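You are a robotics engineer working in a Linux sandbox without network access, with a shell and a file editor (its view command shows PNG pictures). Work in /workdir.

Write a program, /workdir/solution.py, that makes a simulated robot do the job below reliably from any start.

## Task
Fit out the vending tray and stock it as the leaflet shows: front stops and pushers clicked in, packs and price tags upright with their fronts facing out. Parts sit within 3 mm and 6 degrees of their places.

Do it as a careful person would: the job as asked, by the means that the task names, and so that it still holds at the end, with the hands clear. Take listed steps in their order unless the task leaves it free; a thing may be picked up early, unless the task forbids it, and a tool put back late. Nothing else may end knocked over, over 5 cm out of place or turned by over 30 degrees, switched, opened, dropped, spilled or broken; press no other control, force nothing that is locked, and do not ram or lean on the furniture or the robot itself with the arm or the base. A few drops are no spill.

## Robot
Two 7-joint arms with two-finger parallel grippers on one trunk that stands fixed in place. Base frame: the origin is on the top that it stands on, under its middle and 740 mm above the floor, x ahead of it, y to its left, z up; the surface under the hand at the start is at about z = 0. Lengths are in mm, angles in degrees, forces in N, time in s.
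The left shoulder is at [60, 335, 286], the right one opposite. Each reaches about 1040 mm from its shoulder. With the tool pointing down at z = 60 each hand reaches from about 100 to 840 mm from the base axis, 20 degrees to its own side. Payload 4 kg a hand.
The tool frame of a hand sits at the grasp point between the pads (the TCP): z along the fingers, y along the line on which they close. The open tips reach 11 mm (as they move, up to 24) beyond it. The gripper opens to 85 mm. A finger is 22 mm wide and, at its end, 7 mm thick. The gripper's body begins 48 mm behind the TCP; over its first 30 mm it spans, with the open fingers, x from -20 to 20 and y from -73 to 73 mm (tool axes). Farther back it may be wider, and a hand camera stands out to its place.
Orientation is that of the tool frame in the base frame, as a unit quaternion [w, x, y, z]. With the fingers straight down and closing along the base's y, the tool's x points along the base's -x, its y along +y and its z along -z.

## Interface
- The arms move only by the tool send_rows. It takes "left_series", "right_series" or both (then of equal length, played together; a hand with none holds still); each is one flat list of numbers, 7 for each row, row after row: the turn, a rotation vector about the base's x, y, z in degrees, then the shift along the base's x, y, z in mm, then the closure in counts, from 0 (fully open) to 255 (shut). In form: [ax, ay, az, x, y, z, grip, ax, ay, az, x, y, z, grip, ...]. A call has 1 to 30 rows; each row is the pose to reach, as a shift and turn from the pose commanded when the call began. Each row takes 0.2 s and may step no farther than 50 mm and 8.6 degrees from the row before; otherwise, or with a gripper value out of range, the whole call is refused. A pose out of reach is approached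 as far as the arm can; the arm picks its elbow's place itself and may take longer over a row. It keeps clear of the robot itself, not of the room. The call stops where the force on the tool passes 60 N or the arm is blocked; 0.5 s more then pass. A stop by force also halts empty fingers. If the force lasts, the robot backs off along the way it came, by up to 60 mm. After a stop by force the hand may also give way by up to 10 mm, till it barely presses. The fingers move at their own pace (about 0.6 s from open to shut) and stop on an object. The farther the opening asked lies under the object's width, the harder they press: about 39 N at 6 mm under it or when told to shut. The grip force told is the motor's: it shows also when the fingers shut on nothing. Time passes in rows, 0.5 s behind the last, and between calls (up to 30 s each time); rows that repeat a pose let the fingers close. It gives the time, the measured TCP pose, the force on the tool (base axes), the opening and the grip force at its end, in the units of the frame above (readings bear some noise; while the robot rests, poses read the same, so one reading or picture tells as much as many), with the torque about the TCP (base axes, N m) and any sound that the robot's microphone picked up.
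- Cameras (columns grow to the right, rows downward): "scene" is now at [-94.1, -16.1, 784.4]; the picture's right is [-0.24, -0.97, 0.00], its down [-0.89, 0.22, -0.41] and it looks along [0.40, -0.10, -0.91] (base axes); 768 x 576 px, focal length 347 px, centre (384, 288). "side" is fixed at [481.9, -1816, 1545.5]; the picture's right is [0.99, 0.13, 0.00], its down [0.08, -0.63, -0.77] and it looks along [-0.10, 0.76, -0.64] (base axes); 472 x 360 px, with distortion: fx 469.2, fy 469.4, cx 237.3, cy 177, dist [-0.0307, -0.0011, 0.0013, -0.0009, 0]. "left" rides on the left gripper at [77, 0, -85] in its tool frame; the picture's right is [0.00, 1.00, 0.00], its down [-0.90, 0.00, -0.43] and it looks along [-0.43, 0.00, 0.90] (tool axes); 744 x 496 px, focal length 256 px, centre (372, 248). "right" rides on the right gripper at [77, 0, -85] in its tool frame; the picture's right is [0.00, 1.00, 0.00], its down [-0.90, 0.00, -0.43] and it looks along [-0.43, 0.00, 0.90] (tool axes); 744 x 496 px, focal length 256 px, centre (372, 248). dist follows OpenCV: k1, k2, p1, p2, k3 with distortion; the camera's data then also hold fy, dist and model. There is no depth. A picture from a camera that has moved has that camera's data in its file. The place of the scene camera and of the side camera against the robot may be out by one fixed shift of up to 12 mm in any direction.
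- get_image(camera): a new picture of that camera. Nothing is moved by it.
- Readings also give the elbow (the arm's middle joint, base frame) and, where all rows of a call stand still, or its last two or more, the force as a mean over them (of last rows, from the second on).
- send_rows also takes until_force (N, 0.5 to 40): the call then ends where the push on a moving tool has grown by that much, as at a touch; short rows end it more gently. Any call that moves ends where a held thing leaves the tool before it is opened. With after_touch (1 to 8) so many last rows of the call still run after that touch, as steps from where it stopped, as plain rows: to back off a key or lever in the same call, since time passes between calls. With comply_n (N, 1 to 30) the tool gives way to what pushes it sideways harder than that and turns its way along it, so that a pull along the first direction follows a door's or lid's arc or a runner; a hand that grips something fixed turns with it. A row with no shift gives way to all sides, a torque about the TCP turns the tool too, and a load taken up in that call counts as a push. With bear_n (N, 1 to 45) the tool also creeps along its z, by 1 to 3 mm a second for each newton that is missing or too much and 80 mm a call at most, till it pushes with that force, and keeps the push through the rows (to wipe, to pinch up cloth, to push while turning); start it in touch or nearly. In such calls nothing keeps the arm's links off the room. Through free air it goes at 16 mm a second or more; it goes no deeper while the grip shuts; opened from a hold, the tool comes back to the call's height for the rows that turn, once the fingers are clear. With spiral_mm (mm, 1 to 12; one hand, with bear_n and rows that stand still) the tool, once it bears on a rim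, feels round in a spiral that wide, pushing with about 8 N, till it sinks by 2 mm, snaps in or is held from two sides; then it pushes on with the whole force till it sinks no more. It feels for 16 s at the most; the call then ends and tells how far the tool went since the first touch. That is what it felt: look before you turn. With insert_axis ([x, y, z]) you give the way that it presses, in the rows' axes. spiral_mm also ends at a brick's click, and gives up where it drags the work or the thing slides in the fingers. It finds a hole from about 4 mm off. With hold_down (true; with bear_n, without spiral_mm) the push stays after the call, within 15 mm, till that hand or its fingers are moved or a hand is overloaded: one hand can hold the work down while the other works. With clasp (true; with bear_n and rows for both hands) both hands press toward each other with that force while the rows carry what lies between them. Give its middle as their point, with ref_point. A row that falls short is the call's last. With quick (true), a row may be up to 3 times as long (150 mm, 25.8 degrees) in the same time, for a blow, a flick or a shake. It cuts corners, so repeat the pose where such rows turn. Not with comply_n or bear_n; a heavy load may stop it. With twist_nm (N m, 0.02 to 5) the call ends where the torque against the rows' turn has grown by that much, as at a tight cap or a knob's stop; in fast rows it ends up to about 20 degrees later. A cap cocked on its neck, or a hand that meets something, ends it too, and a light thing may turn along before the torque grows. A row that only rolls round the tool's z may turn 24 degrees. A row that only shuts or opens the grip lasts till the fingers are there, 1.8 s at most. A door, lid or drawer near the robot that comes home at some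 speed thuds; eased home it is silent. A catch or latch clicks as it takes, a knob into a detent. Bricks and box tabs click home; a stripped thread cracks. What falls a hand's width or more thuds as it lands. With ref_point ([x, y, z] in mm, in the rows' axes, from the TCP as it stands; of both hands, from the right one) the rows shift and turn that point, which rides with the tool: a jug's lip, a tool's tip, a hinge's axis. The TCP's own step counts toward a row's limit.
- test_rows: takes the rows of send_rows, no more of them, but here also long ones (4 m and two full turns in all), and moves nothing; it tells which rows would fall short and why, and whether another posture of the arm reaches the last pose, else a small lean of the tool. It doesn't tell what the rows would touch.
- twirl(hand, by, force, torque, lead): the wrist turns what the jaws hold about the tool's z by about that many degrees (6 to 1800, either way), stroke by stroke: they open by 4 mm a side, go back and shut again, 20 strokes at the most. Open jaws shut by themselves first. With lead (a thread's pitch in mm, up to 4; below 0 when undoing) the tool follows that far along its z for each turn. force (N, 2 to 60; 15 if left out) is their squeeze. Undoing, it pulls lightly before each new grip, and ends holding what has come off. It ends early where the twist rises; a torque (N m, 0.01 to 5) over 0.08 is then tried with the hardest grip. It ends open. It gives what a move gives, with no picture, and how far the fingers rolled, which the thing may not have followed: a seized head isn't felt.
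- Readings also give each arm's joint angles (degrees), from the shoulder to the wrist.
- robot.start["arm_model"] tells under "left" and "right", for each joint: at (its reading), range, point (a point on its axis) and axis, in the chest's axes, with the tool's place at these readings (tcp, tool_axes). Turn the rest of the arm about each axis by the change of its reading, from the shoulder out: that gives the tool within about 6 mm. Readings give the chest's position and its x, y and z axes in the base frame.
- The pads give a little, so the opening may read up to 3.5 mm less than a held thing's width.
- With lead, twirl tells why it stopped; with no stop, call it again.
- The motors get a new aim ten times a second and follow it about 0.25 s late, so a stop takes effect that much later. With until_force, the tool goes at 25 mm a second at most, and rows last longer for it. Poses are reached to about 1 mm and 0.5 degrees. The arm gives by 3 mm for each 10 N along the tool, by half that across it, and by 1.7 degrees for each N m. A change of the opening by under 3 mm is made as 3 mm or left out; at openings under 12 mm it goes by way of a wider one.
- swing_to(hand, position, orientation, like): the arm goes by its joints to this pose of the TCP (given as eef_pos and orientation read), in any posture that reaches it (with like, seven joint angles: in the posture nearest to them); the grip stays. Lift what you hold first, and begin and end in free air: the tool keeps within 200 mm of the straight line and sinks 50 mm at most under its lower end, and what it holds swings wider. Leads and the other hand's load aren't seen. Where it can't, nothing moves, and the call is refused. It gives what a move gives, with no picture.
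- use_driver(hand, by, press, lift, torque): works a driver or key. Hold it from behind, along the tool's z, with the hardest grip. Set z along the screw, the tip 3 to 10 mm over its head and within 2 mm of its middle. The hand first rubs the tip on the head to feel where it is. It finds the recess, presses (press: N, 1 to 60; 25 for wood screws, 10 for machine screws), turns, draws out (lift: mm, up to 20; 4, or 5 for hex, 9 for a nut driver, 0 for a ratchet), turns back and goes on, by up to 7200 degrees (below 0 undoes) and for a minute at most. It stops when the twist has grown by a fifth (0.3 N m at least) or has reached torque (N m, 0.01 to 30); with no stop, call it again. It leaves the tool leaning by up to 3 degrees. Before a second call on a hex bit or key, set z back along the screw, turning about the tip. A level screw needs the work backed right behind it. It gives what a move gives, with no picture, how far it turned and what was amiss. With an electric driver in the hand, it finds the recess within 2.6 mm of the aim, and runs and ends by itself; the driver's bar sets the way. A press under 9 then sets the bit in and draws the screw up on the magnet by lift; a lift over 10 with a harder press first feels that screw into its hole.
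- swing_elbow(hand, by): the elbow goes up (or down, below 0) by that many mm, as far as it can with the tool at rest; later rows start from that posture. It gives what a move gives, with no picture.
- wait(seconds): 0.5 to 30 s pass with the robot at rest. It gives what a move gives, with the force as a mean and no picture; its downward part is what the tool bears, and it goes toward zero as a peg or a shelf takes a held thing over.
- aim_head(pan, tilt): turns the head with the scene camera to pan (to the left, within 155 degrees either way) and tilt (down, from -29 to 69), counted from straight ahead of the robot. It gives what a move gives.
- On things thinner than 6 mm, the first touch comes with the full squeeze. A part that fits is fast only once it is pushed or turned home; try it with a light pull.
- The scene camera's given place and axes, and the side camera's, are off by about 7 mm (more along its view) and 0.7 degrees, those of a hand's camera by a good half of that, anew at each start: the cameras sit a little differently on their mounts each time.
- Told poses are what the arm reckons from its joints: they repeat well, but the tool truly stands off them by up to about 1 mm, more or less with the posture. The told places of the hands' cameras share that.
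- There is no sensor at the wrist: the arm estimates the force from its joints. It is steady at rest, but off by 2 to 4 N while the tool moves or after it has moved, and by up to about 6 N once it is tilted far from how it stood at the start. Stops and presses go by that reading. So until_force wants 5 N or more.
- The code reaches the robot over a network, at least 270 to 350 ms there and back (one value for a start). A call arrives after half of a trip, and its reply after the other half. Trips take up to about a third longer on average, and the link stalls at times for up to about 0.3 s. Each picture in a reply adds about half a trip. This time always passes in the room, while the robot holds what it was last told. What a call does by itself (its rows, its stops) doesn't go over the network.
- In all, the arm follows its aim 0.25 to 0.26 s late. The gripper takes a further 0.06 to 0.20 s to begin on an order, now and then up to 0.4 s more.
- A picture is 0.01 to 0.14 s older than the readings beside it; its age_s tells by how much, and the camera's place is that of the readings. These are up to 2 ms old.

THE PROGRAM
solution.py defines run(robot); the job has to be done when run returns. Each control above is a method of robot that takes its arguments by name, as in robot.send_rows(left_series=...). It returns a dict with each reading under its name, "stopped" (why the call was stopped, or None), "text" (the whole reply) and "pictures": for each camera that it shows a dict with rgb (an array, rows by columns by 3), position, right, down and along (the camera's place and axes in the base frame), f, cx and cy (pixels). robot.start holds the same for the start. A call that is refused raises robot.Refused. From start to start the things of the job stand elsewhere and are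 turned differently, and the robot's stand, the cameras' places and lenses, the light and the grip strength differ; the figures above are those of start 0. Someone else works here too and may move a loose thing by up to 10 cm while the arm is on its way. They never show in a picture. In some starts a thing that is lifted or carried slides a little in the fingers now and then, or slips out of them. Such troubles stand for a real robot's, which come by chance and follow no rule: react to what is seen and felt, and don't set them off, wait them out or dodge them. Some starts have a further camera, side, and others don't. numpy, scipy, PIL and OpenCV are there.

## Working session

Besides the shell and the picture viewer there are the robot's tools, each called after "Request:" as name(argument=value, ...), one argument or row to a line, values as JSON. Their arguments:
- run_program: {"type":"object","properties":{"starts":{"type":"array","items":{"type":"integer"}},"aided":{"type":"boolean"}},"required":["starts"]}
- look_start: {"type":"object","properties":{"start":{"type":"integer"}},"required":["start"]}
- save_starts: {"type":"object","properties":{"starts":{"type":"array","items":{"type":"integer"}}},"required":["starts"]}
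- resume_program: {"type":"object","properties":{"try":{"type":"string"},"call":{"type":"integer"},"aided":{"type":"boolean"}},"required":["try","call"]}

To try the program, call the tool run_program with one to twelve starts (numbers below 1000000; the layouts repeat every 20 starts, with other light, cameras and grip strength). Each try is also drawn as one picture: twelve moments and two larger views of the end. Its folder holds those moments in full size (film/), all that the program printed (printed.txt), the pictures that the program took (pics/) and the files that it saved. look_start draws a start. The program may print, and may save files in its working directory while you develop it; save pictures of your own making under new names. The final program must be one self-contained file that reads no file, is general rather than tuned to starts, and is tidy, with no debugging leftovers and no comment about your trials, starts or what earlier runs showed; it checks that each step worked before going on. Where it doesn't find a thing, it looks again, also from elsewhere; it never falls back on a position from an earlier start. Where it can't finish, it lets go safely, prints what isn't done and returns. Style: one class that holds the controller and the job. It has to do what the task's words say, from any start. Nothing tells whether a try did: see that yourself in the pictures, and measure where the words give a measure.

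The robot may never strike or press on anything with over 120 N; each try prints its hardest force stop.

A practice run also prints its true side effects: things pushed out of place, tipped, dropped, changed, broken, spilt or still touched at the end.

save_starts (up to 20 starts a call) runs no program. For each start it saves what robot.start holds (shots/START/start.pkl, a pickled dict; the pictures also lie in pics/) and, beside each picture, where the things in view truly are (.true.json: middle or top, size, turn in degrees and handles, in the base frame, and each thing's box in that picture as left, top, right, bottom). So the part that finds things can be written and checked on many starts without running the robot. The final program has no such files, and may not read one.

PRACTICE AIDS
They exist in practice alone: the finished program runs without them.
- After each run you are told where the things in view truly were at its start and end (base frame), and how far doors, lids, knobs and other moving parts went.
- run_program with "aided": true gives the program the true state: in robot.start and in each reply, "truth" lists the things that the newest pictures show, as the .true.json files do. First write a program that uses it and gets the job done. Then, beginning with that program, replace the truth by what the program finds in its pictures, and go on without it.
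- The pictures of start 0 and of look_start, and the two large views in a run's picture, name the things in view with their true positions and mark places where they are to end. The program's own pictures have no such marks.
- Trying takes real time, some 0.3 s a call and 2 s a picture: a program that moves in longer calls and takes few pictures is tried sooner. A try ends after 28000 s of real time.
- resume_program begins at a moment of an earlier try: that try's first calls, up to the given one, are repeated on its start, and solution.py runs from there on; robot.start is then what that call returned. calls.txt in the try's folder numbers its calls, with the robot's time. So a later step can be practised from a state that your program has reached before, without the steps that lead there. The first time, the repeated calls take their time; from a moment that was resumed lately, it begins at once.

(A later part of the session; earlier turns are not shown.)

```bash
cd /workdir; cat src/d_parts.py
```

```text
# ---------------------------------------------------------------- finding the parts

ON_TOP = np.array([20, 20, 0.3, 0.2, 0.2, 20])
LEANING = np.array([20, 20, 3, 8, 2, 20])
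AT_SEAT = np.array([2, 2, 0.3, 0.5, 0.5, 2])
ASKEW = np.array([6, 6, 6, 12, 12, 8])
SURE, LIKELY = 0.66, 0.52


def colour_map(view, colour):
    """How much each pixel has this colour, from 0 to 1; white means brighter than what lies round."""
    if colour not in view.maps:
        hue, saturation, _ = np.moveaxis(cv2.cvtColor(view.rgb, cv2.COLOR_RGB2HSV), -1, 0)
        if colour == "white":
            coarse = np.where(view.blind | (saturation > 0.3), 0.9, np.maximum(view.light, 0.9))[::12, ::12]
            span = int(np.clip(5500 / view.camera[2, 3], 9, 33))
            level = cv2.GaussianBlur(percentile_filter(coarse, 60, span).astype(np.float32), (0, 0), 2)
            level = cv2.resize(level, view.light.shape[::-1])
            step = np.clip(0.9 * (view.ceiling - level), 0.04, 0.32 * level)
            value = ramp((view.light - level) / step, 0.3, 1.0) * ramp(saturation, 0.32, 0.22)
        else:
            middle, width, least, most = HUES[colour]
            value = (ramp(np.abs(wrap(hue - middle)), 1.3 * width, 0.8 * width)
                     * ramp(saturation, least - 0.05, least + 0.05) * ramp(saturation, most + 0.05, most - 0.05)
                     * ramp(view.light, 0.08, 0.16))
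        view.maps[colour] = value.astype(np.float32)
    return view.maps[colour]


def outlines(part, pose):
    """Convex corner sets that cover the part, and those that show its colour."""
    whole = [apply(pose, piece.points) for piece in part.shape.pieces]
    if part.colour != "white":
        return whole, whole
    return whole, [apply(pose, face) for piece in part.shape.pieces
                   for face, plane in zip(piece.faces, piece.planes) if plane[:3] @ pose[2, :3] > 0.8]


def painted(size, outlines_2d):
    image = np.zeros(size, np.uint8)
    for outline in outlines_2d:
        fill(image, outline)
    return image


def part_mask(view, part):
    return painted(view.light.shape, [project(view, p) for p in outlines(part, part.pose)[0]])


def part_boxes(parts):
    return np.concatenate([NO_BOXES] + [placed(part.pose, part.shape.boxes) for part in parts])


def part_edges(view, part, pose, reach, boxes):
    """The part's edges that this view should show: points, pixels found, normals, and how clear."""
    local, pieces = part.shape.edges[:, :3], part.shape.pieces
    origin = apply(inverse(pose), view.camera[:3, 3])
    depth = np.linalg.norm(local - origin, axis=1)
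    points, tangents = apply(pose, local), part.shape.edges[:, 3:] @ pose[:3, :3].T
    pixels, normals, along = image_normals(view, points, tangents)
    beside = normals @ view.camera[:3, :2].T @ pose[:3, :3] * (0.7 * depth / view.focal)[:, None]
    rays = unit(np.concatenate([local - beside, local + beside, local]) - origin)
    far, faces = (np.array(np.split(values, 3)) for values in piece_hits(origin, rays, pieces))
    ups = np.where(np.isfinite(far[:2]), faces[:2] @ pose[2, :3], -2.0)
    keep = far[2] > depth - 0.7
    if part.colour == "white":
        keep &= ups.max(0) > 0.6
    keep[keep] = ~unseen(view, points[keep], pixels[keep], normals[keep], np.concatenate([view.screens, boxes]))
    normals = normals * np.where(ups[0] < ups[1], -1, 1)[:, None]
    broadside = np.linalg.norm(np.cross(tangents, unit(points - view.camera[:3, 3])), axis=1)[keep]
    pixels, normals, along, ups = pixels[keep], normals[keep], along[keep], ups[:, keep, None]
    offsets, rgb = profiles(view.rgb, pixels, normals, along, reach + 2)
    slope = np.gradient(np.sqrt(rgb), axis=1)
    light = slope.mean(2)
    if part.colour == "white":
        strength = np.where((ups.max(0) > 0.8) & (ups.min(0) < 0.6), -light, np.abs(light))
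    else:
        share = profiles(colour_map(view, part.colour), pixels, normals, along, reach + 2)[1]
        inner, outer = np.roll(share, 3, 1), np.roll(share, -3, 1)
        tint = np.linalg.norm(slope - light[..., None], axis=2)
        crease = np.abs(np.gradient(np.sqrt(np.ptp(rgb, axis=2)), axis=1)) * ramp(np.minimum(inner, outer), 0, 0.5)
        strength = np.where(ups.min(0) < -1, np.hypot(light, 2 * tint) * ramp(inner - outer, 0, 0.4),
                            crease if part.prints else np.abs(light) * ramp(np.maximum(inner, outer), 0.2, 0.6))
    offset, strength = strongest_edge(strength[:, 4:-4], offsets[4:-4], reach)
    worth = broadside * np.where((ups.min(0)[:, 0] < -1) | (ups.max(0)[:, 0] > 0.8), 1.0, 0.5)
    return local[keep], pixels + offset[:, None] * normals, normals, ramp(strength, 0.005, 0.016), worth


def fit_part(views, part, pose, spread, frame, boxes, reaches):
    """Fits the part's edges; spread says how far each of six moves may go, in the axes of frame.

    Each view may be a little off against the others. Gives the pose, the pose as each view has it,
    and the share of the edges that were met.
    """
    rest = inverse(frame) @ pose
    slack = [0.004 * np.linalg.norm(view.camera[:3, 3] - pose[:3, 3]) * (len(views) > 1) + 1e-3 for view in views]
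    stiffness = 4 / np.r_[spread, np.repeat(slack, 2)] ** 2
    move = np.zeros(len(stiffness))

    def poses(m):
        common = frame @ small_move(m) @ rest
        return [shift(*view.camera[:3, :2] @ own) @ common for view, own in zip(views, m[6:].reshape(-1, 2))]

    def errors(m):
        return np.concatenate([misfit(*entry) for entry in zip(views, poses(m), found)])

    for reach in reaches:
        found = [part_edges(view, part, own, reach, boxes) for view, own in zip(views, poses(move))]
        clear, worth = (np.concatenate([edges[k] for edges in found]) for k in (3, 4))
        error = errors(move)
        slopes = np.stack([errors(move + step) - error for step in 0.01 * np.eye(len(move))], 1) / 0.01
        for _ in range(4):
            weighed = slopes.T * clear * worth / (1 + (error / (0.3 * reach)) ** 2)
            step = np.linalg.solve(weighed @ slopes + np.diag(stiffness), weighed @ error + stiffness * move)
            move, error = move - step, error - slopes @ step
    met = np.sum(worth * clear * np.exp(-0.5 * (error / 0.8) ** 2)) / (worth.sum() + 4)
    return frame @ small_move(move) @ rest, poses(move), met


def heading(pose, shape):
    """Direction of the longest side that does not stand up."""
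    return direction(pose[:, np.argmax(shape.size * np.linalg.norm(pose[:2, :3], axis=0))])


def printed(part, points, normals):
    """For surface points of a part: 0 in its own colour, 1 on a printed panel, 0.5 on lettering."""
    found = np.zeros(len(points))
    across, down = np.abs(2 * points[:, 1] / part.shape.size[1]), 1 - points[:, 2] / part.shape.size[2]
    faces = normals[:, 0] < -0.9, normals[:, 0] > 0.9, np.abs(normals[:, 1]) > 0.9
    for face, panels in zip(faces, part.prints):
        for kind, middle, wide, high in panels:
            u, v = across / wide, np.abs(down - middle) / high
            found[face & ((np.hypot(u, v) if kind == "oval" else np.maximum(u, v)) < 1)] = 1 - 0.5 * (kind == "text")
    return found


def support(view, part, pose, others, boxes):
    """How well the colour fills the part's outline and ends there, for each way round it may be."""
    nothing = Record(scores=np.zeros(len(part.shape.alike)), share=0.0, pixels=0)
    whole, lit = ([project(view, p) for p in sets] for sets in outlines(part, pose))
    low = np.floor(np.vstack(whole).min(0)).astype(int) - 7
    size = np.ceil(np.vstack(whole).max(0)).astype(int) + 8 - low
    if size.max() > 1200 or not lit:
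        return nothing
    body, inner = (painted(size[::-1], [p - low for p in sets]) for sets in (whole, lit))
    rim = cv2.dilate(body, np.ones((11, 11), np.uint8)) > cv2.dilate(body, np.ones((3, 3), np.uint8))
    rows, columns = np.nonzero(rim | (inner > 0))
    some = np.linspace(0, len(rows) - 1, min(len(rows), 2500)).astype(int)
    pixels, within = np.c_[columns, rows][some] + low, inner[rows, columns][some] > 0
    seen = in_frame(view, pixels, 0)
    pixels[~seen] = 0
    origin = view.camera[:3, 3]
    rays = unit(np.c_[(pixels - view.centre) / view.focal, np.ones(len(pixels))] @ view.camera[:3, :3].T)
    start = apply(inverse(pose), origin)
    depth, normals = piece_hits(start, rays @ pose[:3, :3], part.shape.pieces)
    met = np.isfinite(depth)
    depth[~met] = np.linalg.norm(start - part.shape.middle)
    seen &= box_hits(origin, rays, np.concatenate([grown(view.screens, 1), boxes])) > depth - 2
    for other in others:
        if np.linalg.norm(other.pose[:2, 3] - pose[:2, 3]) < 220:
            limit = np.where(within | (other.colour != part.colour), depth, np.inf)
            seen &= ~(piece_hits(apply(inverse(other.pose), origin), rays @ other.pose[:3, :3],
                                 other.shape.pieces)[0] < limit)
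    values, own = colour_map(view, part.colour)[pixels[:, 1], pixels[:, 0]], seen & within & met
    if own.sum() < 12:
        return nothing
    spill = values[seen & ~within].sum() / max(1, (seen & ~within).sum())
    points = start + depth[own, None] * (rays[own] @ pose[:3, :3])
    prints = np.array([printed(part, apply(flip, points), normals[own] @ flip[:3, :3].T) for flip in part.shape.alike])
    scores = np.where(prints == 0.5, 0.75, np.abs(values[own] - prints)).mean(1)
    return Record(scores=scores - spill, share=own.sum() / (within & met).sum(),
                  pixels=own.sum() * len(rows) / len(some))


def hole_marks(view, part, pose, boxes):
    """For each hole that this view should show: from -1 where there is none to 1 where it is plain."""
    eye, marks = view.camera[:3, 3], []
    origin = apply(inverse(pose), eye)
    for hole in part.shape.holes:
        ray, depth = unit(hole - origin)[None], np.linalg.norm(hole - origin)
        pixels = project(view, apply(pose, [hole, *hole + 4.5 * CIRCLE]))
        first = min(piece_hits(origin, ray, part.shape.pieces)[0][0], box_hits(eye, ray @ pose[:3, :3].T, boxes)[0])
        if abs(ray[0, 2]) > 0.4 and first > depth - 0.7 and in_frame(view, pixels).all():
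            light = read(view.light, pixels[None])[0]
            marks.append(2 * ramp(abs(np.log(light[0] / np.median(light[1:]))), 0.0, 0.35) - 1)
    return marks


def resting(part, pose, boxes):
    """The nearest pose in which the part rests level on the table or on a low top."""
    middle = apply(pose, part.shape.middle)
    tops = boxes[:, 2, 3] + boxes[:, 3, 2]
    under = (tops < PLATE + 1) & (box_distance(middle * (1, 1, 0) + Z, boxes) < 0)
    ups = [(rest @ flip)[2, :3] for rest in part.shape.rests for flip in part.shape.alike]
    up = max(ups, key=lambda up: up @ pose[2, :3])
    lean = Rotation.align_vectors([Z], [pose[:3, :3] @ up])[0].as_rotvec(degrees=True)
    level = shift(*middle) @ small_move(np.r_[0, 0, 0, lean]) @ shift(*-middle) @ pose
    return raised(level, tops[under].max(initial=0) - apply(level, part.shape.points)[:, 2].min())


def rate(views, part, pose, spread, others, boxes, reaches):
    """The part fitted from this pose on: its pose, merit, and lead over the other ways round."""
    frame = shift(*pose[:2, 3]) @ turn("z", heading(pose, part.shape))
    things = np.concatenate([boxes, part_boxes(others)])
    pose, own, edges = fit_part(views, part, pose, spread, frame, things, reaches)
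    seen = [support(view, part, there, others, boxes) for view, there in zip(views, own)]
    marks = [mark for view, there in zip(views, own)
             for mark in hole_marks(view, part, there, np.concatenate([view.screens, things]))]
    weights = np.array([np.sqrt(one.pixels) * one.share for one in seen]) + 1e-9
    scores, share = np.average([one.scores for one in seen], 0, weights), max(one.share for one in seen)
    scores += [0.02 * ((pose @ flip)[2, 2] - abs(pose[2, 2])) for flip in part.shape.alike]
    merit = (scores.max() + edges) / 2 + 0.1 * sum(marks) / max(len(marks), 2)
    return Record(pose=pose @ part.shape.alike[np.argmax(scores)], share=share, merit=merit * ramp(share, -0.1, 0.25),
                  lead=np.diff(np.sort(np.r_[-1, scores]))[-1] * weights.sum())


def best_views(views, part, pose, most=3):
    """The nearest of the views that have the place in sight."""
    points = apply(pose, (part.shape.points + part.shape.middle) / 2)

    def in_sight(view):
        lines = points - view.camera[:3, 3]
        free = box_hits(view.camera[:3, 3], unit(lines), view.screens) > np.linalg.norm(lines, axis=1)
        return np.mean(free & in_frame(view, project(view, points), 0)) > 0.4

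    return sorted(filter(in_sight, views), key=lambda view: np.linalg.norm(view.camera[:3, 3] - pose[:3, 3]))[:most]


def tipped(part, pose):
    """The pose as it is, and tipped every way about the part's middle."""
    frame = shift(*apply(pose, part.shape.middle)) @ turn("z", heading(pose, part.shape))
    tips = np.concatenate([[np.eye(4)]] + [turn(axis, (-45, -30, -15, 15, 30, 45)) for axis in "xy"])
    return frame @ tips @ inverse(frame) @ pose


def propped(part, pose, eye, props):
    """Poses that look much like this one from the eye, with the part lying on or against the props."""
    ray = unit(eye - apply(pose, part.shape.middle))
    slides = np.array([shift(*way * ray) for way in np.arange(-12.0, 110.0, 2.0)])
    for start in tipped(part, pose):
        own = placed(slides @ start, part.shape.boxes)
        gaps = clearance(own, props, 6.0)
        free = np.minimum(gaps, corners(own)[..., 2].min((1, 2))) > -1.5
        yield from slides[1:][free[1:] & ~free[:-1] & (gaps[1:] < 5)] @ start


def fit_propped(views, part, fits, others, boxes):
    """These fits of a fallen part, and more with it lying on other things.

    Those that float or sink into something lose merit, but an upright plate may stand in a slot."""
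    props = np.concatenate([boxes, part_boxes(others)])
    starts = [pose for fit in fits for pose in propped(part, fit.pose, views[0].camera[:3, 3], props)]
    more = [rate(views, part, pose, ASKEW, others, boxes, (7, 5, 3, 1.5)) for pose in starts]
    for k, fit in enumerate(fits + more):
        own = placed(fit.pose, part.shape.boxes)
        gap, lowest = clearance(own, props), corners(own)[..., 2].min()
        slotted = part.shape.plate and abs(fit.pose[2, 2]) > 0.85
        amiss = max(min(gap, lowest), -gap * (not slotted), -lowest)
        fit.merit -= 0.03 * (k >= len(fits)) + 0.2 * ramp(amiss, 2.5, 8)
    return fits + more


def fit_crossed(views, part, pose, others, boxes):
    """The best fit to views from different sides: the first shows the part at pose, the rest where it was thought."""
    middles = np.array([apply(seen, part.shape.middle) for seen in [pose] + [part.pose] * len(views[1:])])
    rays = unit(middles - [view.camera[:3, 3] for view in views])
    across = np.eye(3) - rays[:, :, None] * rays[:, None]
    crossing = np.linalg.solve(across.sum(0), np.einsum("kij,kj->i", across, middles))
    starts = [start for seen, middle in zip((pose, part.pose), middles)
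              for start in tipped(part, shift(*crossing - middle) @ seen)]
    best = max((rate(views, part, start, ASKEW, others, boxes, (7, 5, 3, 1.5)) for start in [part.pose] + starts),
               key=lambda fit: fit.merit)
    level = rate(views, part, resting(part, best.pose, boxes), ON_TOP, others, boxes, (4, 2.5, 1.5))
    return level if level.merit > best.merit - 0.03 else best


def judge(views, part, poses, others, boxes):
    """The best fit from any of these poses: level unless the pictures clearly show a lean."""
    views = best_views(views, part, poses[0]) or views[:1]

    def level(pose):
        return rate(views, part, resting(part, pose, boxes), ON_TOP, others, boxes, (6, 3, 1.5))

    trials = [level(pose) for pose in poses]
    first, best = trials[0], max(trials, key=lambda trial: trial.merit + 0.03 * (trial is trials[0]))
    if best.merit < (0.1 if part.fallen else 0.3):
        return best
    if part.shape is DIVIDER:
        best = max([best] + [level(best.pose @ shift(x)) for x in (-12, -6, 6, 12)], key=lambda trial: trial.merit)
    starts = [best.pose]
    if first.merit > 0.3 and difference(part.shape, first.pose, best.pose)[1] > 15:
        starts.append(first.pose)
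    fits = [best] + [rate(views, part, pose, LEANING, others, boxes, (5, 4, 2.5, 1.5)) for pose in starts]
    for fit in fits[1:]:
        fit.merit -= 0.07
    if part.fallen:
        fits = fit_propped(views, part, fits + [trial for trial in trials if trial is not best], others, boxes)
    return max(fits, key=lambda fit: fit.merit)


def seat_fit(views, part, seat, others, boxes):
    """The fit of a part that should be in this seat: square in it unless the pictures clearly differ."""
    offsets = [(0, 0), (2.5, 0), (-2.5, 0), (0, 2.5), (0, -2.5)][:5 if part.shape in PACKS else 1]
    fits = [rate(views, part, seat @ shift(*offset), AT_SEAT, others, boxes, (4, 2.5, 1.5)) for offset in offsets]
    square = max(fits, key=lambda fit: fit.merit + 0.02 * (fit is fits[0]))
    askew = rate(views, part, seat, ASKEW, others, boxes, (9, 6, 3, 1.5))
    return askew if askew.merit > square.merit + 0.1 else square


def matches(view, part, image, seed, turns):
    """Resting poses whose outlines match the colour round a place on the table, with their scores."""
    shape, eye, found = part.shape, view.camera[:3, 3], []
    step = 1.5 if shape.size.max() < 60 else 2.0
    for rest in shape.rests:
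        height = apply(rest, shape.middle)[2] * (2 if part.colour == "white" else 1)
        scale = (eye[2] - height) / eye[2]
        trials = shift(*eye[:2] + (seed - eye[:2]) * scale) @ turn("z", turns) @ rest
        shadows = [[[(eye[:2] + (p[:, :2] - eye[:2]) * eye[2] / (eye[2] - p[:, 2:]) - seed)[:, ::-1] / step
                     for p in sets] for sets in outlines(part, pose)] for pose in trials]
        half = min(int(max(np.abs(np.vstack(whole)).max() for whole, _ in shadows)) + 5, 150)
        slack = int((0.2 * shape.size.max() + 8) / step)
        patch = rectify(view, image, level_grid(seed, (half + slack + 0.5) * step, step, 0))
        for pose, sets in zip(trials, shadows):
            body, inner = (painted((2 * half + 1,) * 2, [p + half for p in s]) for s in sets)
            rim = cv2.dilate(body, np.ones((7, 7), np.uint8)) - body
            pattern = (inner / (inner.sum() + 1) - 0.8 * rim / (rim.sum() + 1)).astype(np.float32)
            over_seed = np.pad(cv2.dilate(inner, np.ones((7, 7), np.uint8)), slack)[
                half:half + 2 * slack + 1, half:half + 2 * slack + 1][::-1, ::-1]
            _, score, _, (column, row) = cv2.minMaxLoc(cv2.matchTemplate(patch, pattern, cv2.TM_CCORR) * over_seed)
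            found.append((score, shift(*(np.array([row, column]) - slack) * step * scale) @ pose))
    return found


def guesses(view, part, boxes):
    """Places where this view may show a part of this kind: (score, pose), best first."""
    key = part.shape.name, part.colour
    if key in view.maps:
        return view.maps[key]
    image = colour_map(view, part.colour) * ~(view.blind | box_mask(view, boxes[boxes[:, 2, 3] > 60]))
    if part.prints:
        image = cv2.morphologyEx(image, cv2.MORPH_CLOSE, np.ones((9, 9), np.uint8))
    grid = level_grid(back_project(view, view.centre - (0, 100), 0), min(view.camera[2, 3] + 60, 750), 3.0, 0)
    flat = (rectify(view, image, grid) * on_table(apply(inverse(view.bench), grid))).astype(np.float32)
    long = part.shape.size.max() > 150
    mass = cv2.GaussianBlur(flat, (0, 0), 1.5 if long else 3.0) - cv2.GaussianBlur(flat, (0, 0), 15)
    slope = sum(k * s for k, s in zip((1, 1j), np.gradient(cv2.GaussianBlur(flat, (0, 0), 1.0)))) ** 2
    found = []
    for _ in range(40 if long else 8):
        _, most, _, (column, row) = cv2.minMaxLoc(mass)
        if most < 0.12:
            break
        turns, spent = np.arange(0.0, 180.0 if len(part.shape.alike) > 1 else 360.0, 12), ((12, 12), 0.0)
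        if long:
            across = np.angle(slope[max(row - 9, 0):row + 10, max(column - 9, 0):column + 10].sum(), True) / 2
            turns, spent = across + np.array([87.5, 90, 92.5, 270]), ((18, 5), -float(across))
        cv2.ellipse(mass, (column, row), *spent, 0, 360, 0, -1)
        found += sorted(matches(view, part, image, grid[row, column, :2], turns), key=lambda entry: -entry[0])[:30]
    kept = view.maps[key] = []
    for score, pose in sorted(found, key=lambda entry: -entry[0]):
        if score > 0.25 and not any(
                gap < 12 and angle < 30
                for gap, angle in (difference(part.shape, pose, other) for _, other in kept)):
            kept.append((score, pose))
    return kept


def difference(shape, a, b):
    """Distance and angle between two poses of a shape, whatever its symmetry."""
    cosine = max(np.sum(a[:3, :3] * (b @ flip)[:3, :3]) - 1 for flip in shape.alike) / 2
    return np.linalg.norm(apply(a - b, shape.middle)), np.degrees(np.arccos(np.clip(cosine, -1, 1)))


def sought(views, part, others, boxes, hints=(), tries=8):
    """Searches the views for a part of this kind that the other parts do not account for."""
    taken = np.concatenate([grown(part_boxes(others), 3), grown(boxes[boxes[:, 2, 3] > 60], 5)])
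    twins = grown(part_boxes([other for other in others if other.colour == part.colour]), 4)
    left = [(9.0, apply(pose, part.shape.middle), pose) for pose in hints]
    for view in views:
        for score, pose in guesses(view, part, boxes):
            middle = apply(pose, part.shape.middle)
            sight = middle + (0, 0, (middle[2] - 2) * (part.colour == "white")) - view.camera[:3, 3]
            if np.isinf(box_hits(view.camera[:3, 3], unit(sight[None]), twins)):
                left.append((score - np.linalg.norm(sight) / 2500, middle, pose))
    left = [(middle, pose) for _, middle, pose in sorted(left, key=lambda entry: -entry[0])
            if box_distance(middle, taken).min(initial=1) > 0]
    best, tries = Record(merit=0.0), tries + len(hints)
    while left and tries and best.merit < SURE + 0.12 * part.fallen:
        near = [np.linalg.norm(middle - left[0][0]) < 15 for middle, _ in left]
        poses = []
        for (_, pose), close in zip(left, near):
            if close and len(poses) < 6 and all(difference(part.shape, pose, p)[1] > 15 for p in poses):
                poses.append(pose)
        left, tries = [entry for entry, close in zip(left, near) if not close], tries - 1
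        found = judge(views, part, poses, others, boxes)
        if found.merit > best.merit and clearance(placed(found.pose, grown(part.shape.boxes, -1.9)),
                                                  part_boxes(others)) > -1:
            best = found
    return best


def on_table(points):
    return (np.abs(points[..., 0] - 30) < 425) & (np.abs(points[..., 1]) < 650)


def find_leaflet(view, bench):
    """Best match of the leaflet's three rows of three drawings: (score, pose of its foot)."""
    step, best = 4.0, (-1.0, None)
    u, w = np.meshgrid(np.arange(-300.0, 301.0, step), np.arange(0.0, 298.0, step))
    column, row = np.abs((u + 66.5) % 133 - 66.5), np.abs((w - 6.5) % 87 - 43.5)
    drawn = 0.6 * ((column < 45) & (row < 25) & (w < 265)) + 0.4 * ((column < 52) & (row < 33) & (w < 90) & (u < 66))
    pattern = cv2.GaussianBlur(np.where(np.abs(u) < 210, 1 - drawn, 0.65).astype(np.float32), (0, 0), 1.5)
    u, w = np.meshgrid(np.arange(-500.0, 501.0, step), w[:, 0])
    light = cv2.GaussianBlur(view.light, (0, 0), 1.2)
    for x, yaw in itertools.product(np.arange(130.0, 330.0, 6.0), np.arange(-20.0, 21.0, 2.0)):
        foot = bench @ shift(x) @ turn("z", yaw)
        plane = rectify(view, light, apply(foot @ turn("y", 30), np.stack([0 * u, u, w], -1)))
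        _, score, _, (place, _) = cv2.minMaxLoc(cv2.matchTemplate(plane, pattern, cv2.TM_CCOEFF_NORMED))
        if score > best[0]:
            best = score, foot @ shift(y=u[0, place] + 300)
    return best
```

```bash
cd /workdir; cat src/a_geom.py src/b_shapes.py
```

```text
"""Fits out the vending tray and stocks it as the leaflet shows.

Lengths are in mm and angles in degrees; a pose is a 4 x 4 matrix. A part's frame has its origin in
the middle of its underside, x along the lanes (its front faces -x) and z up. The tray's frame lies
on the table under the middle of the three stripes.
"""
import contextlib
import itertools
from types import SimpleNamespace as Record

import cv2
import numpy as np
from scipy.ndimage import percentile_filter
from scipy.optimize import least_squares
from scipy.spatial import ConvexHull
from scipy.spatial.transform import Rotation

SIDE = {"left": 1, "right": -1}
OTHER = {"left": "right", "right": "left"}
X, Y, Z = np.eye(3)


# ---------------------------------------------------------------- poses

def turn(axis, degrees):
    """Pose (or stack of poses) that turns about the x, y or z axis."""
    angle = np.radians(np.asarray(degrees, float))
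    i, j = {"x": (1, 2), "y": (2, 0), "z": (0, 1)}[axis]
    pose = np.tile(np.eye(4), angle.shape + (1, 1))
    pose[..., i, i] = pose[..., j, j] = np.cos(angle)
    pose[..., j, i] = np.sin(angle)
    pose[..., i, j] = -np.sin(angle)
    return pose


def shift(x=0.0, y=0.0, z=0.0):
    pose = np.eye(4)
    pose[:3, 3] = x, y, z
    return pose


def small_move(move):
    """Pose from a shift and a rotation vector."""
    pose = shift(*move[:3])
    pose[:3, :3] = cv2.Rodrigues(np.radians(np.asarray(move[3:6], float)))[0]
    return pose


def inverse(pose):
    return np.linalg.inv(pose)


def apply(pose, points):
    return np.asarray(points, float) @ pose[:3, :3].T + pose[:3, 3]


def unit(vectors):
    return vectors / (np.linalg.norm(vectors, axis=-1, keepdims=True) + 1e-12)


def wrap(degrees):
    return (degrees + 180.0) % 360.0 - 180.0


def direction(vector):
    """Which way a vector points, seen from above."""
    return np.degrees(np.arctan2(vector[1], vector[0]))


def turn_between(a, b):
    """Rotation vector, about the base's axes, that takes pose a to pose b."""
    return Rotation.from_matrix(b[:3, :3] @ a[:3, :3].T).as_rotvec(degrees=True)


def apart(a, b):
    """Distance and angle between two poses."""
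    return np.linalg.norm(a[:3, 3] - b[:3, 3]), np.linalg.norm(turn_between(a, b))


def akin(poses, pose, distance, angle):
    """Which of the poses lie within this distance, seen from above, and this angle of a pose."""
    return ((np.linalg.norm((poses - pose)[:, :2, 3], axis=1) < distance)
            & (np.sum(poses[:, :3, :3] * pose[:3, :3], (1, 2)) > 1 + 2 * np.cos(np.radians(angle))))


def between(a, b, share):
    pose = small_move(np.r_[0, 0, 0, share * turn_between(a, b)]) @ a
    pose[:3, 3] = a[:3, 3] + share * (b[:3, 3] - a[:3, 3])
    return pose


def raised(pose, height):
    return shift(z=height) @ pose


def pointing_down(x, y, z, yaw=0.0):
    """Tool pose with the fingers straight down; at yaw 0 the hand camera looks forward."""
    return shift(x, y, z) @ turn("z", yaw) @ turn("y", 180)


# ---------------------------------------------------------------- arm

UPPER_ARM, FOREARM, HAND_LENGTH, STRETCH = 421.0, 314.5, 309.5, 724.0
SWIVELS = np.array([10.0, -5.0, 25.0, -20.0, 40.0, 55.0])


def euler_zyz(pose):
    return (np.degrees(np.arctan2(pose[..., 1, 2], pose[..., 0, 2])),
            np.degrees(np.arccos(np.clip(pose[..., 2, 2], -1, 1))),
            np.degrees(np.arctan2(pose[..., 2, 1], -pose[..., 2, 0])))


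def arm_postures(shoulder, side, tool, swivel):
    """Joint angles, elbow and wrist for tool poses; swivel leans the elbow outward from upright."""
    wrist = tool[..., :3, 3] - HAND_LENGTH * tool[..., :3, 2]
    line = wrist - shoulder
    span = np.linalg.norm(line, axis=-1)
    at_shoulder, at_wrist = (
        np.degrees(np.arccos(np.clip((a * a + span ** 2 - b * b) / (2 * a * span), -1, 1)))
        for a, b in ((UPPER_ARM, FOREARM), (FOREARM, UPPER_ARM)))
    plane = (turn("z", np.degrees(np.arctan2(line[..., 1], line[..., 0])))
             @ turn("y", -np.degrees(np.arcsin(line[..., 2] / span))) @ turn("x", -side * swivel))
    upper = plane @ turn("y", 90 - at_shoulder)
    j1, j2, j3 = euler_zyz(upper)
    back = np.where(np.abs(j3) > 90, 180.0, 0.0)
    j1, j2, j3 = wrap(j1 + back), np.where(back > 0, -j2, j2), wrap(j3 + back)
    j5, j6, j7 = euler_zyz(np.swapaxes(plane @ turn("y", 90 + at_wrist), -1, -2) @ tool)
    joints = np.stack(np.broadcast_arrays(
        -side * j1, j2, side * j3, at_shoulder + at_wrist, side * j5, j6, side * wrap(j7 + 180)), -1)
    elbow = shoulder + UPPER_ARM * upper[..., :3, 2]
    return joints, elbow, np.broadcast_to(wrist, elbow.shape)


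def strain(joints, swivel):
    """How awkward postures are; infinite where a joint is at or near its end."""
    room = np.stack([170 - np.abs(joints[..., 0]), 115 - np.abs(joints[..., 1]),
                     2 * (141 - joints[..., 3]), joints[..., 3] - 20, 160 - np.abs(joints[..., 4]),
                     2 * (111 - joints[..., 5]), 2 * (joints[..., 5] - 12),
                     168 - np.abs(joints[..., 6])], -1)
    cost = ((swivel - 10) / 45) ** 2 + np.sum(np.clip(1 - room / 25, 0, 1) ** 2, -1)
    return np.where(room.min(-1) > 0, cost, np.inf)


# ---------------------------------------------------------------- shapes

CORNERS = np.array(list(itertools.product((-1.0, 1.0), repeat=3)))
CIRCLE = turn("z", np.arange(0, 360, 36))[:, :3, 0]
NO_BOXES = np.zeros((0, 4, 4))


def block(x, y, z, pose=np.eye(4)):
    """A box from three (low, high) spans, as its middle pose with the half sizes in the last row."""
    spans = np.array([x, y, z], float)
    box = pose @ shift(*spans.mean(1))
    box[3, :3] = np.abs(spans[:, 1] - spans[:, 0]) / 2
    return box


def placed(pose, boxes):
    """Boxes moved by a pose; a stack of poses gives a stack of sets."""
    pose = np.asarray(pose)[..., None, :, :]
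    moved = np.broadcast_to(boxes, np.broadcast_shapes(pose.shape, boxes.shape)).copy()
    moved[..., :3, :] = pose[..., :3, :3] @ boxes[..., :3, :]
    moved[..., :3, 3] += pose[..., :3, 3]
    return moved


def grown(boxes, margin):
    boxes = boxes.copy()
    boxes[..., 3, :3] += margin
    return boxes


def corners(boxes):
    local = CORNERS * boxes[..., None, 3, :3]
    return local @ np.swapaxes(boxes[..., :3, :3], -1, -2) + boxes[..., None, :3, 3]


def box_distance(points, boxes):
    """Distance of each point to each box; negative inside."""
    local = np.einsum("...mi,mij->...mj", points[..., None, :] - boxes[:, :3, 3], boxes[:, :3, :3])
    out = np.abs(local) - boxes[:, 3, :3]
    return np.linalg.norm(np.maximum(out, 0), axis=-1) + np.minimum(out.max(-1), 0)


def clearance(moving, fixed, enough=30.0):
    """Least gap, by separating axes, from each of a stack of box sets to a fixed set of boxes."""
    sets = moving.reshape(-1, *moving.shape[-3:])
    gaps = np.full(len(sets), enough)
    rough = box_distance(sets[..., :3, 3], fixed) - np.linalg.norm(sets[..., 3, :3], axis=-1)[..., None]
    which, i, j = np.nonzero(rough < enough)
    if len(which):
        a, b = sets[which, i], fixed[j]
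        axes_a, axes_b = np.swapaxes(a[:, :3, :3], 1, 2), np.swapaxes(b[:, :3, :3], 1, 2)
        across = np.cross(axes_a[:, :, None], axes_b[:, None]).reshape(-1, 9, 3)
        axes = np.concatenate([axes_a, axes_b, unit(across)], 1)
        gap = (np.abs(axes @ (a[:, :3, 3:] - b[:, :3, 3:]))
               - np.abs(axes @ a[:, :3, :3]) @ a[:, 3, :3, None]
               - np.abs(axes @ b[:, :3, :3]) @ b[:, 3, :3, None])[..., 0]
        gap[np.linalg.norm(axes, axis=-1) < 0.5] = -np.inf
        np.minimum.at(gaps, which, gap.max(1))
    return gaps.reshape(moving.shape[:-3])


def box_hits(origin, rays, boxes):
    """Distance along each ray to the first box that it meets."""
    middles = boxes[:, :3, 3] - origin
    miss = np.sum(middles ** 2, 1) - np.maximum(rays @ middles.T, 0) ** 2
    depth = np.full(len(rays), np.inf)
    for box in boxes[np.any(miss < np.sum(boxes[:, 3, :3] ** 2, 1), 0)]:
        start, way = (origin - box[:3, 3]) @ box[:3, :3], box[:3, :3].T @ rays.T + 1e-12
        a, b = (-box[3, :3] - start)[:, None] / way, (box[3, :3] - start)[:, None] / way
        near, far = np.minimum(a, b).max(0), np.maximum(a, b).min(0)
        depth = np.where((near < far) & (near > 0), np.minimum(near, depth), depth)
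    return depth


def solid(points):
    """Convex piece: its planes, and its faces as rings of corners."""
    points = np.asarray(points, float)
    planes = np.unique(ConvexHull(points).equations.round(6) + 0.0, axis=0)
    faces = []
    for plane in planes:
        face = points[np.abs(points @ plane[:3] + plane[3]) < 1e-3]
        spokes = face - face.mean(0)
        faces.append(face[np.argsort(np.arctan2(np.cross(spokes[0], spokes) @ plane[:3],
                                                spokes @ spokes[0]))])
    return Record(points=points, planes=planes, faces=faces)


def prism(outline, half_width):
    return solid([(x, y, z) for x, z in outline for y in (-half_width, half_width)])


def slab(x, half_width, z):
    return prism([(x[0], z[0]), (x[1], z[0]), (x[1], z[1]), (x[0], z[1])], half_width)


def inside(pieces, points):
    return np.any([np.all(points @ p.planes[:, :3].T + p.planes[:, 3] < 0, -1) for p in pieces], 0)


def piece_hits(origin, rays, pieces):
    """Distance along each ray to the first piece that it meets, and the normal of the face met."""
    depth, normal = np.full(len(rays), np.inf), np.zeros((len(rays), 3))
    for piece in pieces:
        slope = piece.planes[:, :3] @ rays.T + 1e-12
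        reach = -(piece.planes[:, :3] @ origin + piece.planes[:, 3])[:, None] / slope
        entries = np.where(slope < 0, reach, -np.inf)
        near = entries.max(0)
        first = (near < np.where(slope > 0, reach, np.inf).min(0)) & (near < depth) & (near > 0)
        depth[first], normal[first] = near[first], piece.planes[entries[:, first].argmax(0), :3]
    return depth, normal


def edge_samples(pieces, spacing):
    """Points along the real edges of a union of convex pieces, with their directions."""
    found = {}
    ring = np.radians(np.arange(11.0, 360.0, 22.5))[:, None]
    for face in (face for piece in pieces for face in piece.faces):
        for a, b in zip(face, np.roll(face, 1, 0)):
            count = max(3, int(np.linalg.norm(b - a) / spacing))
            along = unit(b - a)
            u = unit(np.cross(along, Z if abs(along[2]) < 0.9 else X))
            around = 0.2 * (np.cos(ring) * u + np.sin(ring) * np.cross(along, u))
            for point in a + (b - a) * ((np.arange(count) + 1.0) / (count + 1))[:, None]:
                if inside(pieces, point + around).sum() not in (8, 16):
                    found[tuple(point.round(1))] = np.r_[point, along]
    return np.array(list(found.values()))


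def resting_poses(pieces):
    """The poses in which a shape rests on a level top, upright first."""
    points = np.vstack([piece.points for piece in pieces])
    centre = np.average([piece.points.mean(0) for piece in pieces], 0,
                        [ConvexHull(piece.points).volume for piece in pieces])
    hull, poses = solid(points[ConvexHull(points).vertices]), []
    for plane in sorted(hull.planes, key=lambda plane: plane[2]):
        height = -(centre @ plane[:3] + plane[3])
        if np.all(hull.planes[:, :3] @ (centre + height * plane[:3]) + hull.planes[:, 3] < 1e-3):
            pose = np.eye(4)
            pose[:3, :3] = Rotation.align_vectors([-Z], [plane[:3]])[0].as_matrix()
            spread = apply(pose, points)
            low, high = spread.min(0), spread.max(0)
            poses.append(shift(*-(low + high)[:2] / 2, -low[2]) @ pose)
    return poses


def shape(name, pieces, holes=(), spacing=3.0, plate=False, rounding=0.0):
    """A kind of part. `alike` are the poses that leave its form unchanged; rounded edges show a little inside."""
    points = np.vstack([piece.points for piece in pieces])
    low, high = points.min(0), points.max(0)
    middle = (low + high) / 2
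    shown = [solid(middle + (piece.points - middle) * (1 - 2 * rounding / (high - low))) for piece in pieces]
    edges = [edge_samples(shown, spacing)]
    for hole in holes:
        edges.append(np.c_[hole + 3 * CIRCLE, np.cross(Z, CIRCLE)])
    flips = [shift(*middle) @ flip @ shift(*-middle)
             for flip in (np.eye(4), turn("z", 180), turn("x", 180), turn("y", 180))]
    alike = [flip for flip in flips if np.linalg.norm(
        apply(flip, points)[:, None] - points, axis=-1).min(1).max() < 1e-3]
    rests = []
    for pose in resting_poses(pieces):
        tall = apply(pose, points)[:, 2].max()
        known = any(np.allclose((pose @ flip)[2, :3], rest[2, :3], atol=1e-3)
                    for flip in alike for rest in rests)
        if not known and not (plate and rests and tall > 10):
            rests.append(pose)
    boxes = np.array([block(*np.c_[p.points.min(0), p.points.max(0)]) for p in pieces])
    return Record(name=name, pieces=shown, points=points, size=high - low, middle=middle,
                  edges=np.vstack(edges), holes=np.array(holes), alike=alike, rests=rests, boxes=boxes, plate=plate)


DIVIDER = shape("divider", [prism([(-81.5, 0), (81.5, 0), (81.5, 28), (69.5, 40), (-69.5, 40),
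                                   (-81.5, 28)], 2)], spacing=4.0, plate=True)
STOP = shape("front stop", [slab((-7, 7), 25, (0, 6)), slab((4, 7), 25, (6, 30))],
             [(-1.5, y, z) for y in (-13, 13) for z in (0, 6)])
PUSHER = shape("pusher", [slab((-12.5, 12.5), 20, (0, 6)), slab((-12.5, -8.5), 20, (6, 50)),
                          prism([(-8.5, 6), (10.5, 6), (-8.5, 30)], 2)],
               [(4.5, y, z) for y in (-13, 13) for z in (0, 6)])
TAG = shape("price tag", [slab((-2, 2), 21, (0, 32))], plate=True)
SMALL_PACK = shape("small pack", [slab((-12.5, 12.5), 25, (0, 74))], spacing=4.0, rounding=0.45)
LARGE_PACK = shape("large pack", [slab((-25, 25), 34, (0, 105))], spacing=5.0, rounding=0.45)
PACKS = SMALL_PACK, LARGE_PACK


def tip_reach(gap):
    """How far the finger tips reach beyond the TCP at this opening."""
    return np.interp(gap, (12, 25, 40, 50, 60, 70, 85), (24.1, 23.7, 22.6, 21.1, 19.1, 16.4, 11.0))


def limb(a, b, half):
    """Box between two points."""
    pose = shift(*a)
    pose[:3, :3] = Rotation.align_vectors([np.subtract(b, a)], [Z])[0].as_matrix()
    return block((-half, half), (-half, half), (0, np.linalg.norm(np.subtract(b, a))), pose)


def link(a, b, half_x, half_thick):
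    """Box between two (y, z) points of the tool frame."""
    along = np.subtract(b, a)
    pose = shift(0, *a) @ turn("x", np.degrees(np.arctan2(along[1], along[0])))
    return block((-half_x, half_x), (-4, np.hypot(*along) + 4), (-half_thick, half_thick), pose)


def gripper_boxes(gap):
    """The hand in the tool frame: the two pads first, the camera and the wrist last."""
    y, z = gap / 2, tip_reach(gap)
    knuckle = np.interp(gap, (0, 50, 85), (56, 61, 62)), np.interp(gap, (0, 50, 85), (-64, -75, -87))
    finger = np.array([block((-11, 11), (y, y + 7), (z - 38, z)),
                       block((-8, 8), (y + 7, y + 11), (z - 38, z - 6)),
                       block((-14, 14), (y + 1, y + 17), (z - 50, z - 30)),
                       block((-14, 14), (y + 10, y + 31), (z - 57, z - 42)),
                       link((y + 8, z - 45), (13, -77), 20, 6),
                       link((y + 26, z - 51), knuckle, 14, 6)])
    fingers = np.stack([finger, placed(turn("z", 180), finger)], 1).reshape(-1, 4, 4)
    return np.concatenate([fingers, [
        block((-20, 20), (-25, 25), (-80, -62)), block((-20, 20), (-66, 66), (-95, -72)),
        block((-38, 38), (-40, 40), (-145, -80)), block((38, 100), (-22, 22), (-125, -80)),
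        block((-46, 85), (-47, 47), (-200, -142)), block((-48, 48), (-48, 48), (-360, -200))]])


# ---------------------------------------------------------------- the tray and what is fixed round it

PLATE = 12.0
LANES = {"purple": 70.0, "red": 0.0, "teal": -70.0}
TRAY_BOXES = np.array([
    block((-113, 84), (-154, 154), (0, 4)), block((-107, 79), (-138, 138), (0, PLATE)),
    block((-94, -80.3), (-138, 138), (0, 26)), block((64, 78), (-138, 138), (0, 26))]
    + [block((-105.4, -95.4), (y - 24, y + 24), (0, 26)) for y in LANES.values()]
    + [block((x - 2.5, x + 2.5), (y + side - 2.5, y + side + 2.5), (0, 20))
       for x in (-73.2, 10.2) for y in LANES.values() for side in (-13, 13)])
RACK, HOLDER = shift(63.6, 260), shift(128.6)
WALL = block((465, 565), (-1000, 1000), (0, 1000))
BENCH_BOXES = np.array(
    [WALL, block((-58, 58), (-67, 67), (0, 4), RACK), block((-10.5, 10.5), (-114, 114), (0, 4), HOLDER)]
    + [block((x - 5, x + 5), (-67, 67), (0, 17), RACK) for x in (-53, 53)]
    + [block((-5.5, 5.5), (y - 24, y + 24), (0, 14), HOLDER) for y in (-75, 0, 75)])
LEAFLET_BOXES = np.array([block((-6, 8), (-215, 215), (0, 302), turn("y", 30)),
                          block((-8, 6), (-215, 215), (0, 302), shift(297) @ turn("y", -30))])

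SHOULDERS = {hand: np.array([60.0, 335.0 * side, 286.0]) for hand, side in SIDE.items()}
TABLE = block((-400, 900), (-900, 900), (-200, 0))
BODY_BOXES = np.array(
    [block((-48, 48), (-48, 48), (0, 90)), block((-50, 72), (-28, 28), (70, 170)),
     limb((0, 0, 150), (-140, 0, 800), 25)]
    + [block((-46, 46), (-46, 46), (0, 330), shift(*shoulder[:2])) for shoulder in SHOULDERS.values()])

# What is printed on fronts, backs and sides: kind, middle from the top, half width and half height.
PACK_FRONTS = {
    "purple": [("text", 0.87, 0.9, 0.08), ("oval", 0.38, 0.6, 0.2), ("oval", 0.70, 0.93, 0.125)],
    "teal": [("text", 0.32, 0.7, 0.04), ("text", 0.88, 0.9, 0.05), ("panel", 0.145, 0.9, 0.115),
             ("oval", 0.585, 0.62, 0.21)],
    "red": [("text", 0.89, 0.9, 0.06), ("oval", 0.39, 0.61, 0.2), ("panel", 0.705, 0.92, 0.105)]}
PACK_BACK = [("text", 0.13, 0.6, 0.05), ("text", 0.59, 0.7, 0.04), ("panel", 0.37, 0.8, 0.16),
             ("panel", 0.78, 0.6, 0.12)]
PACK_SIDES = [("panel", 0.375, 2, 0.125)]
TAG_FRONT = [("text", 0.12, 0.9, 0.12), ("panel", 0.42, 0.88, 0.2)]
```

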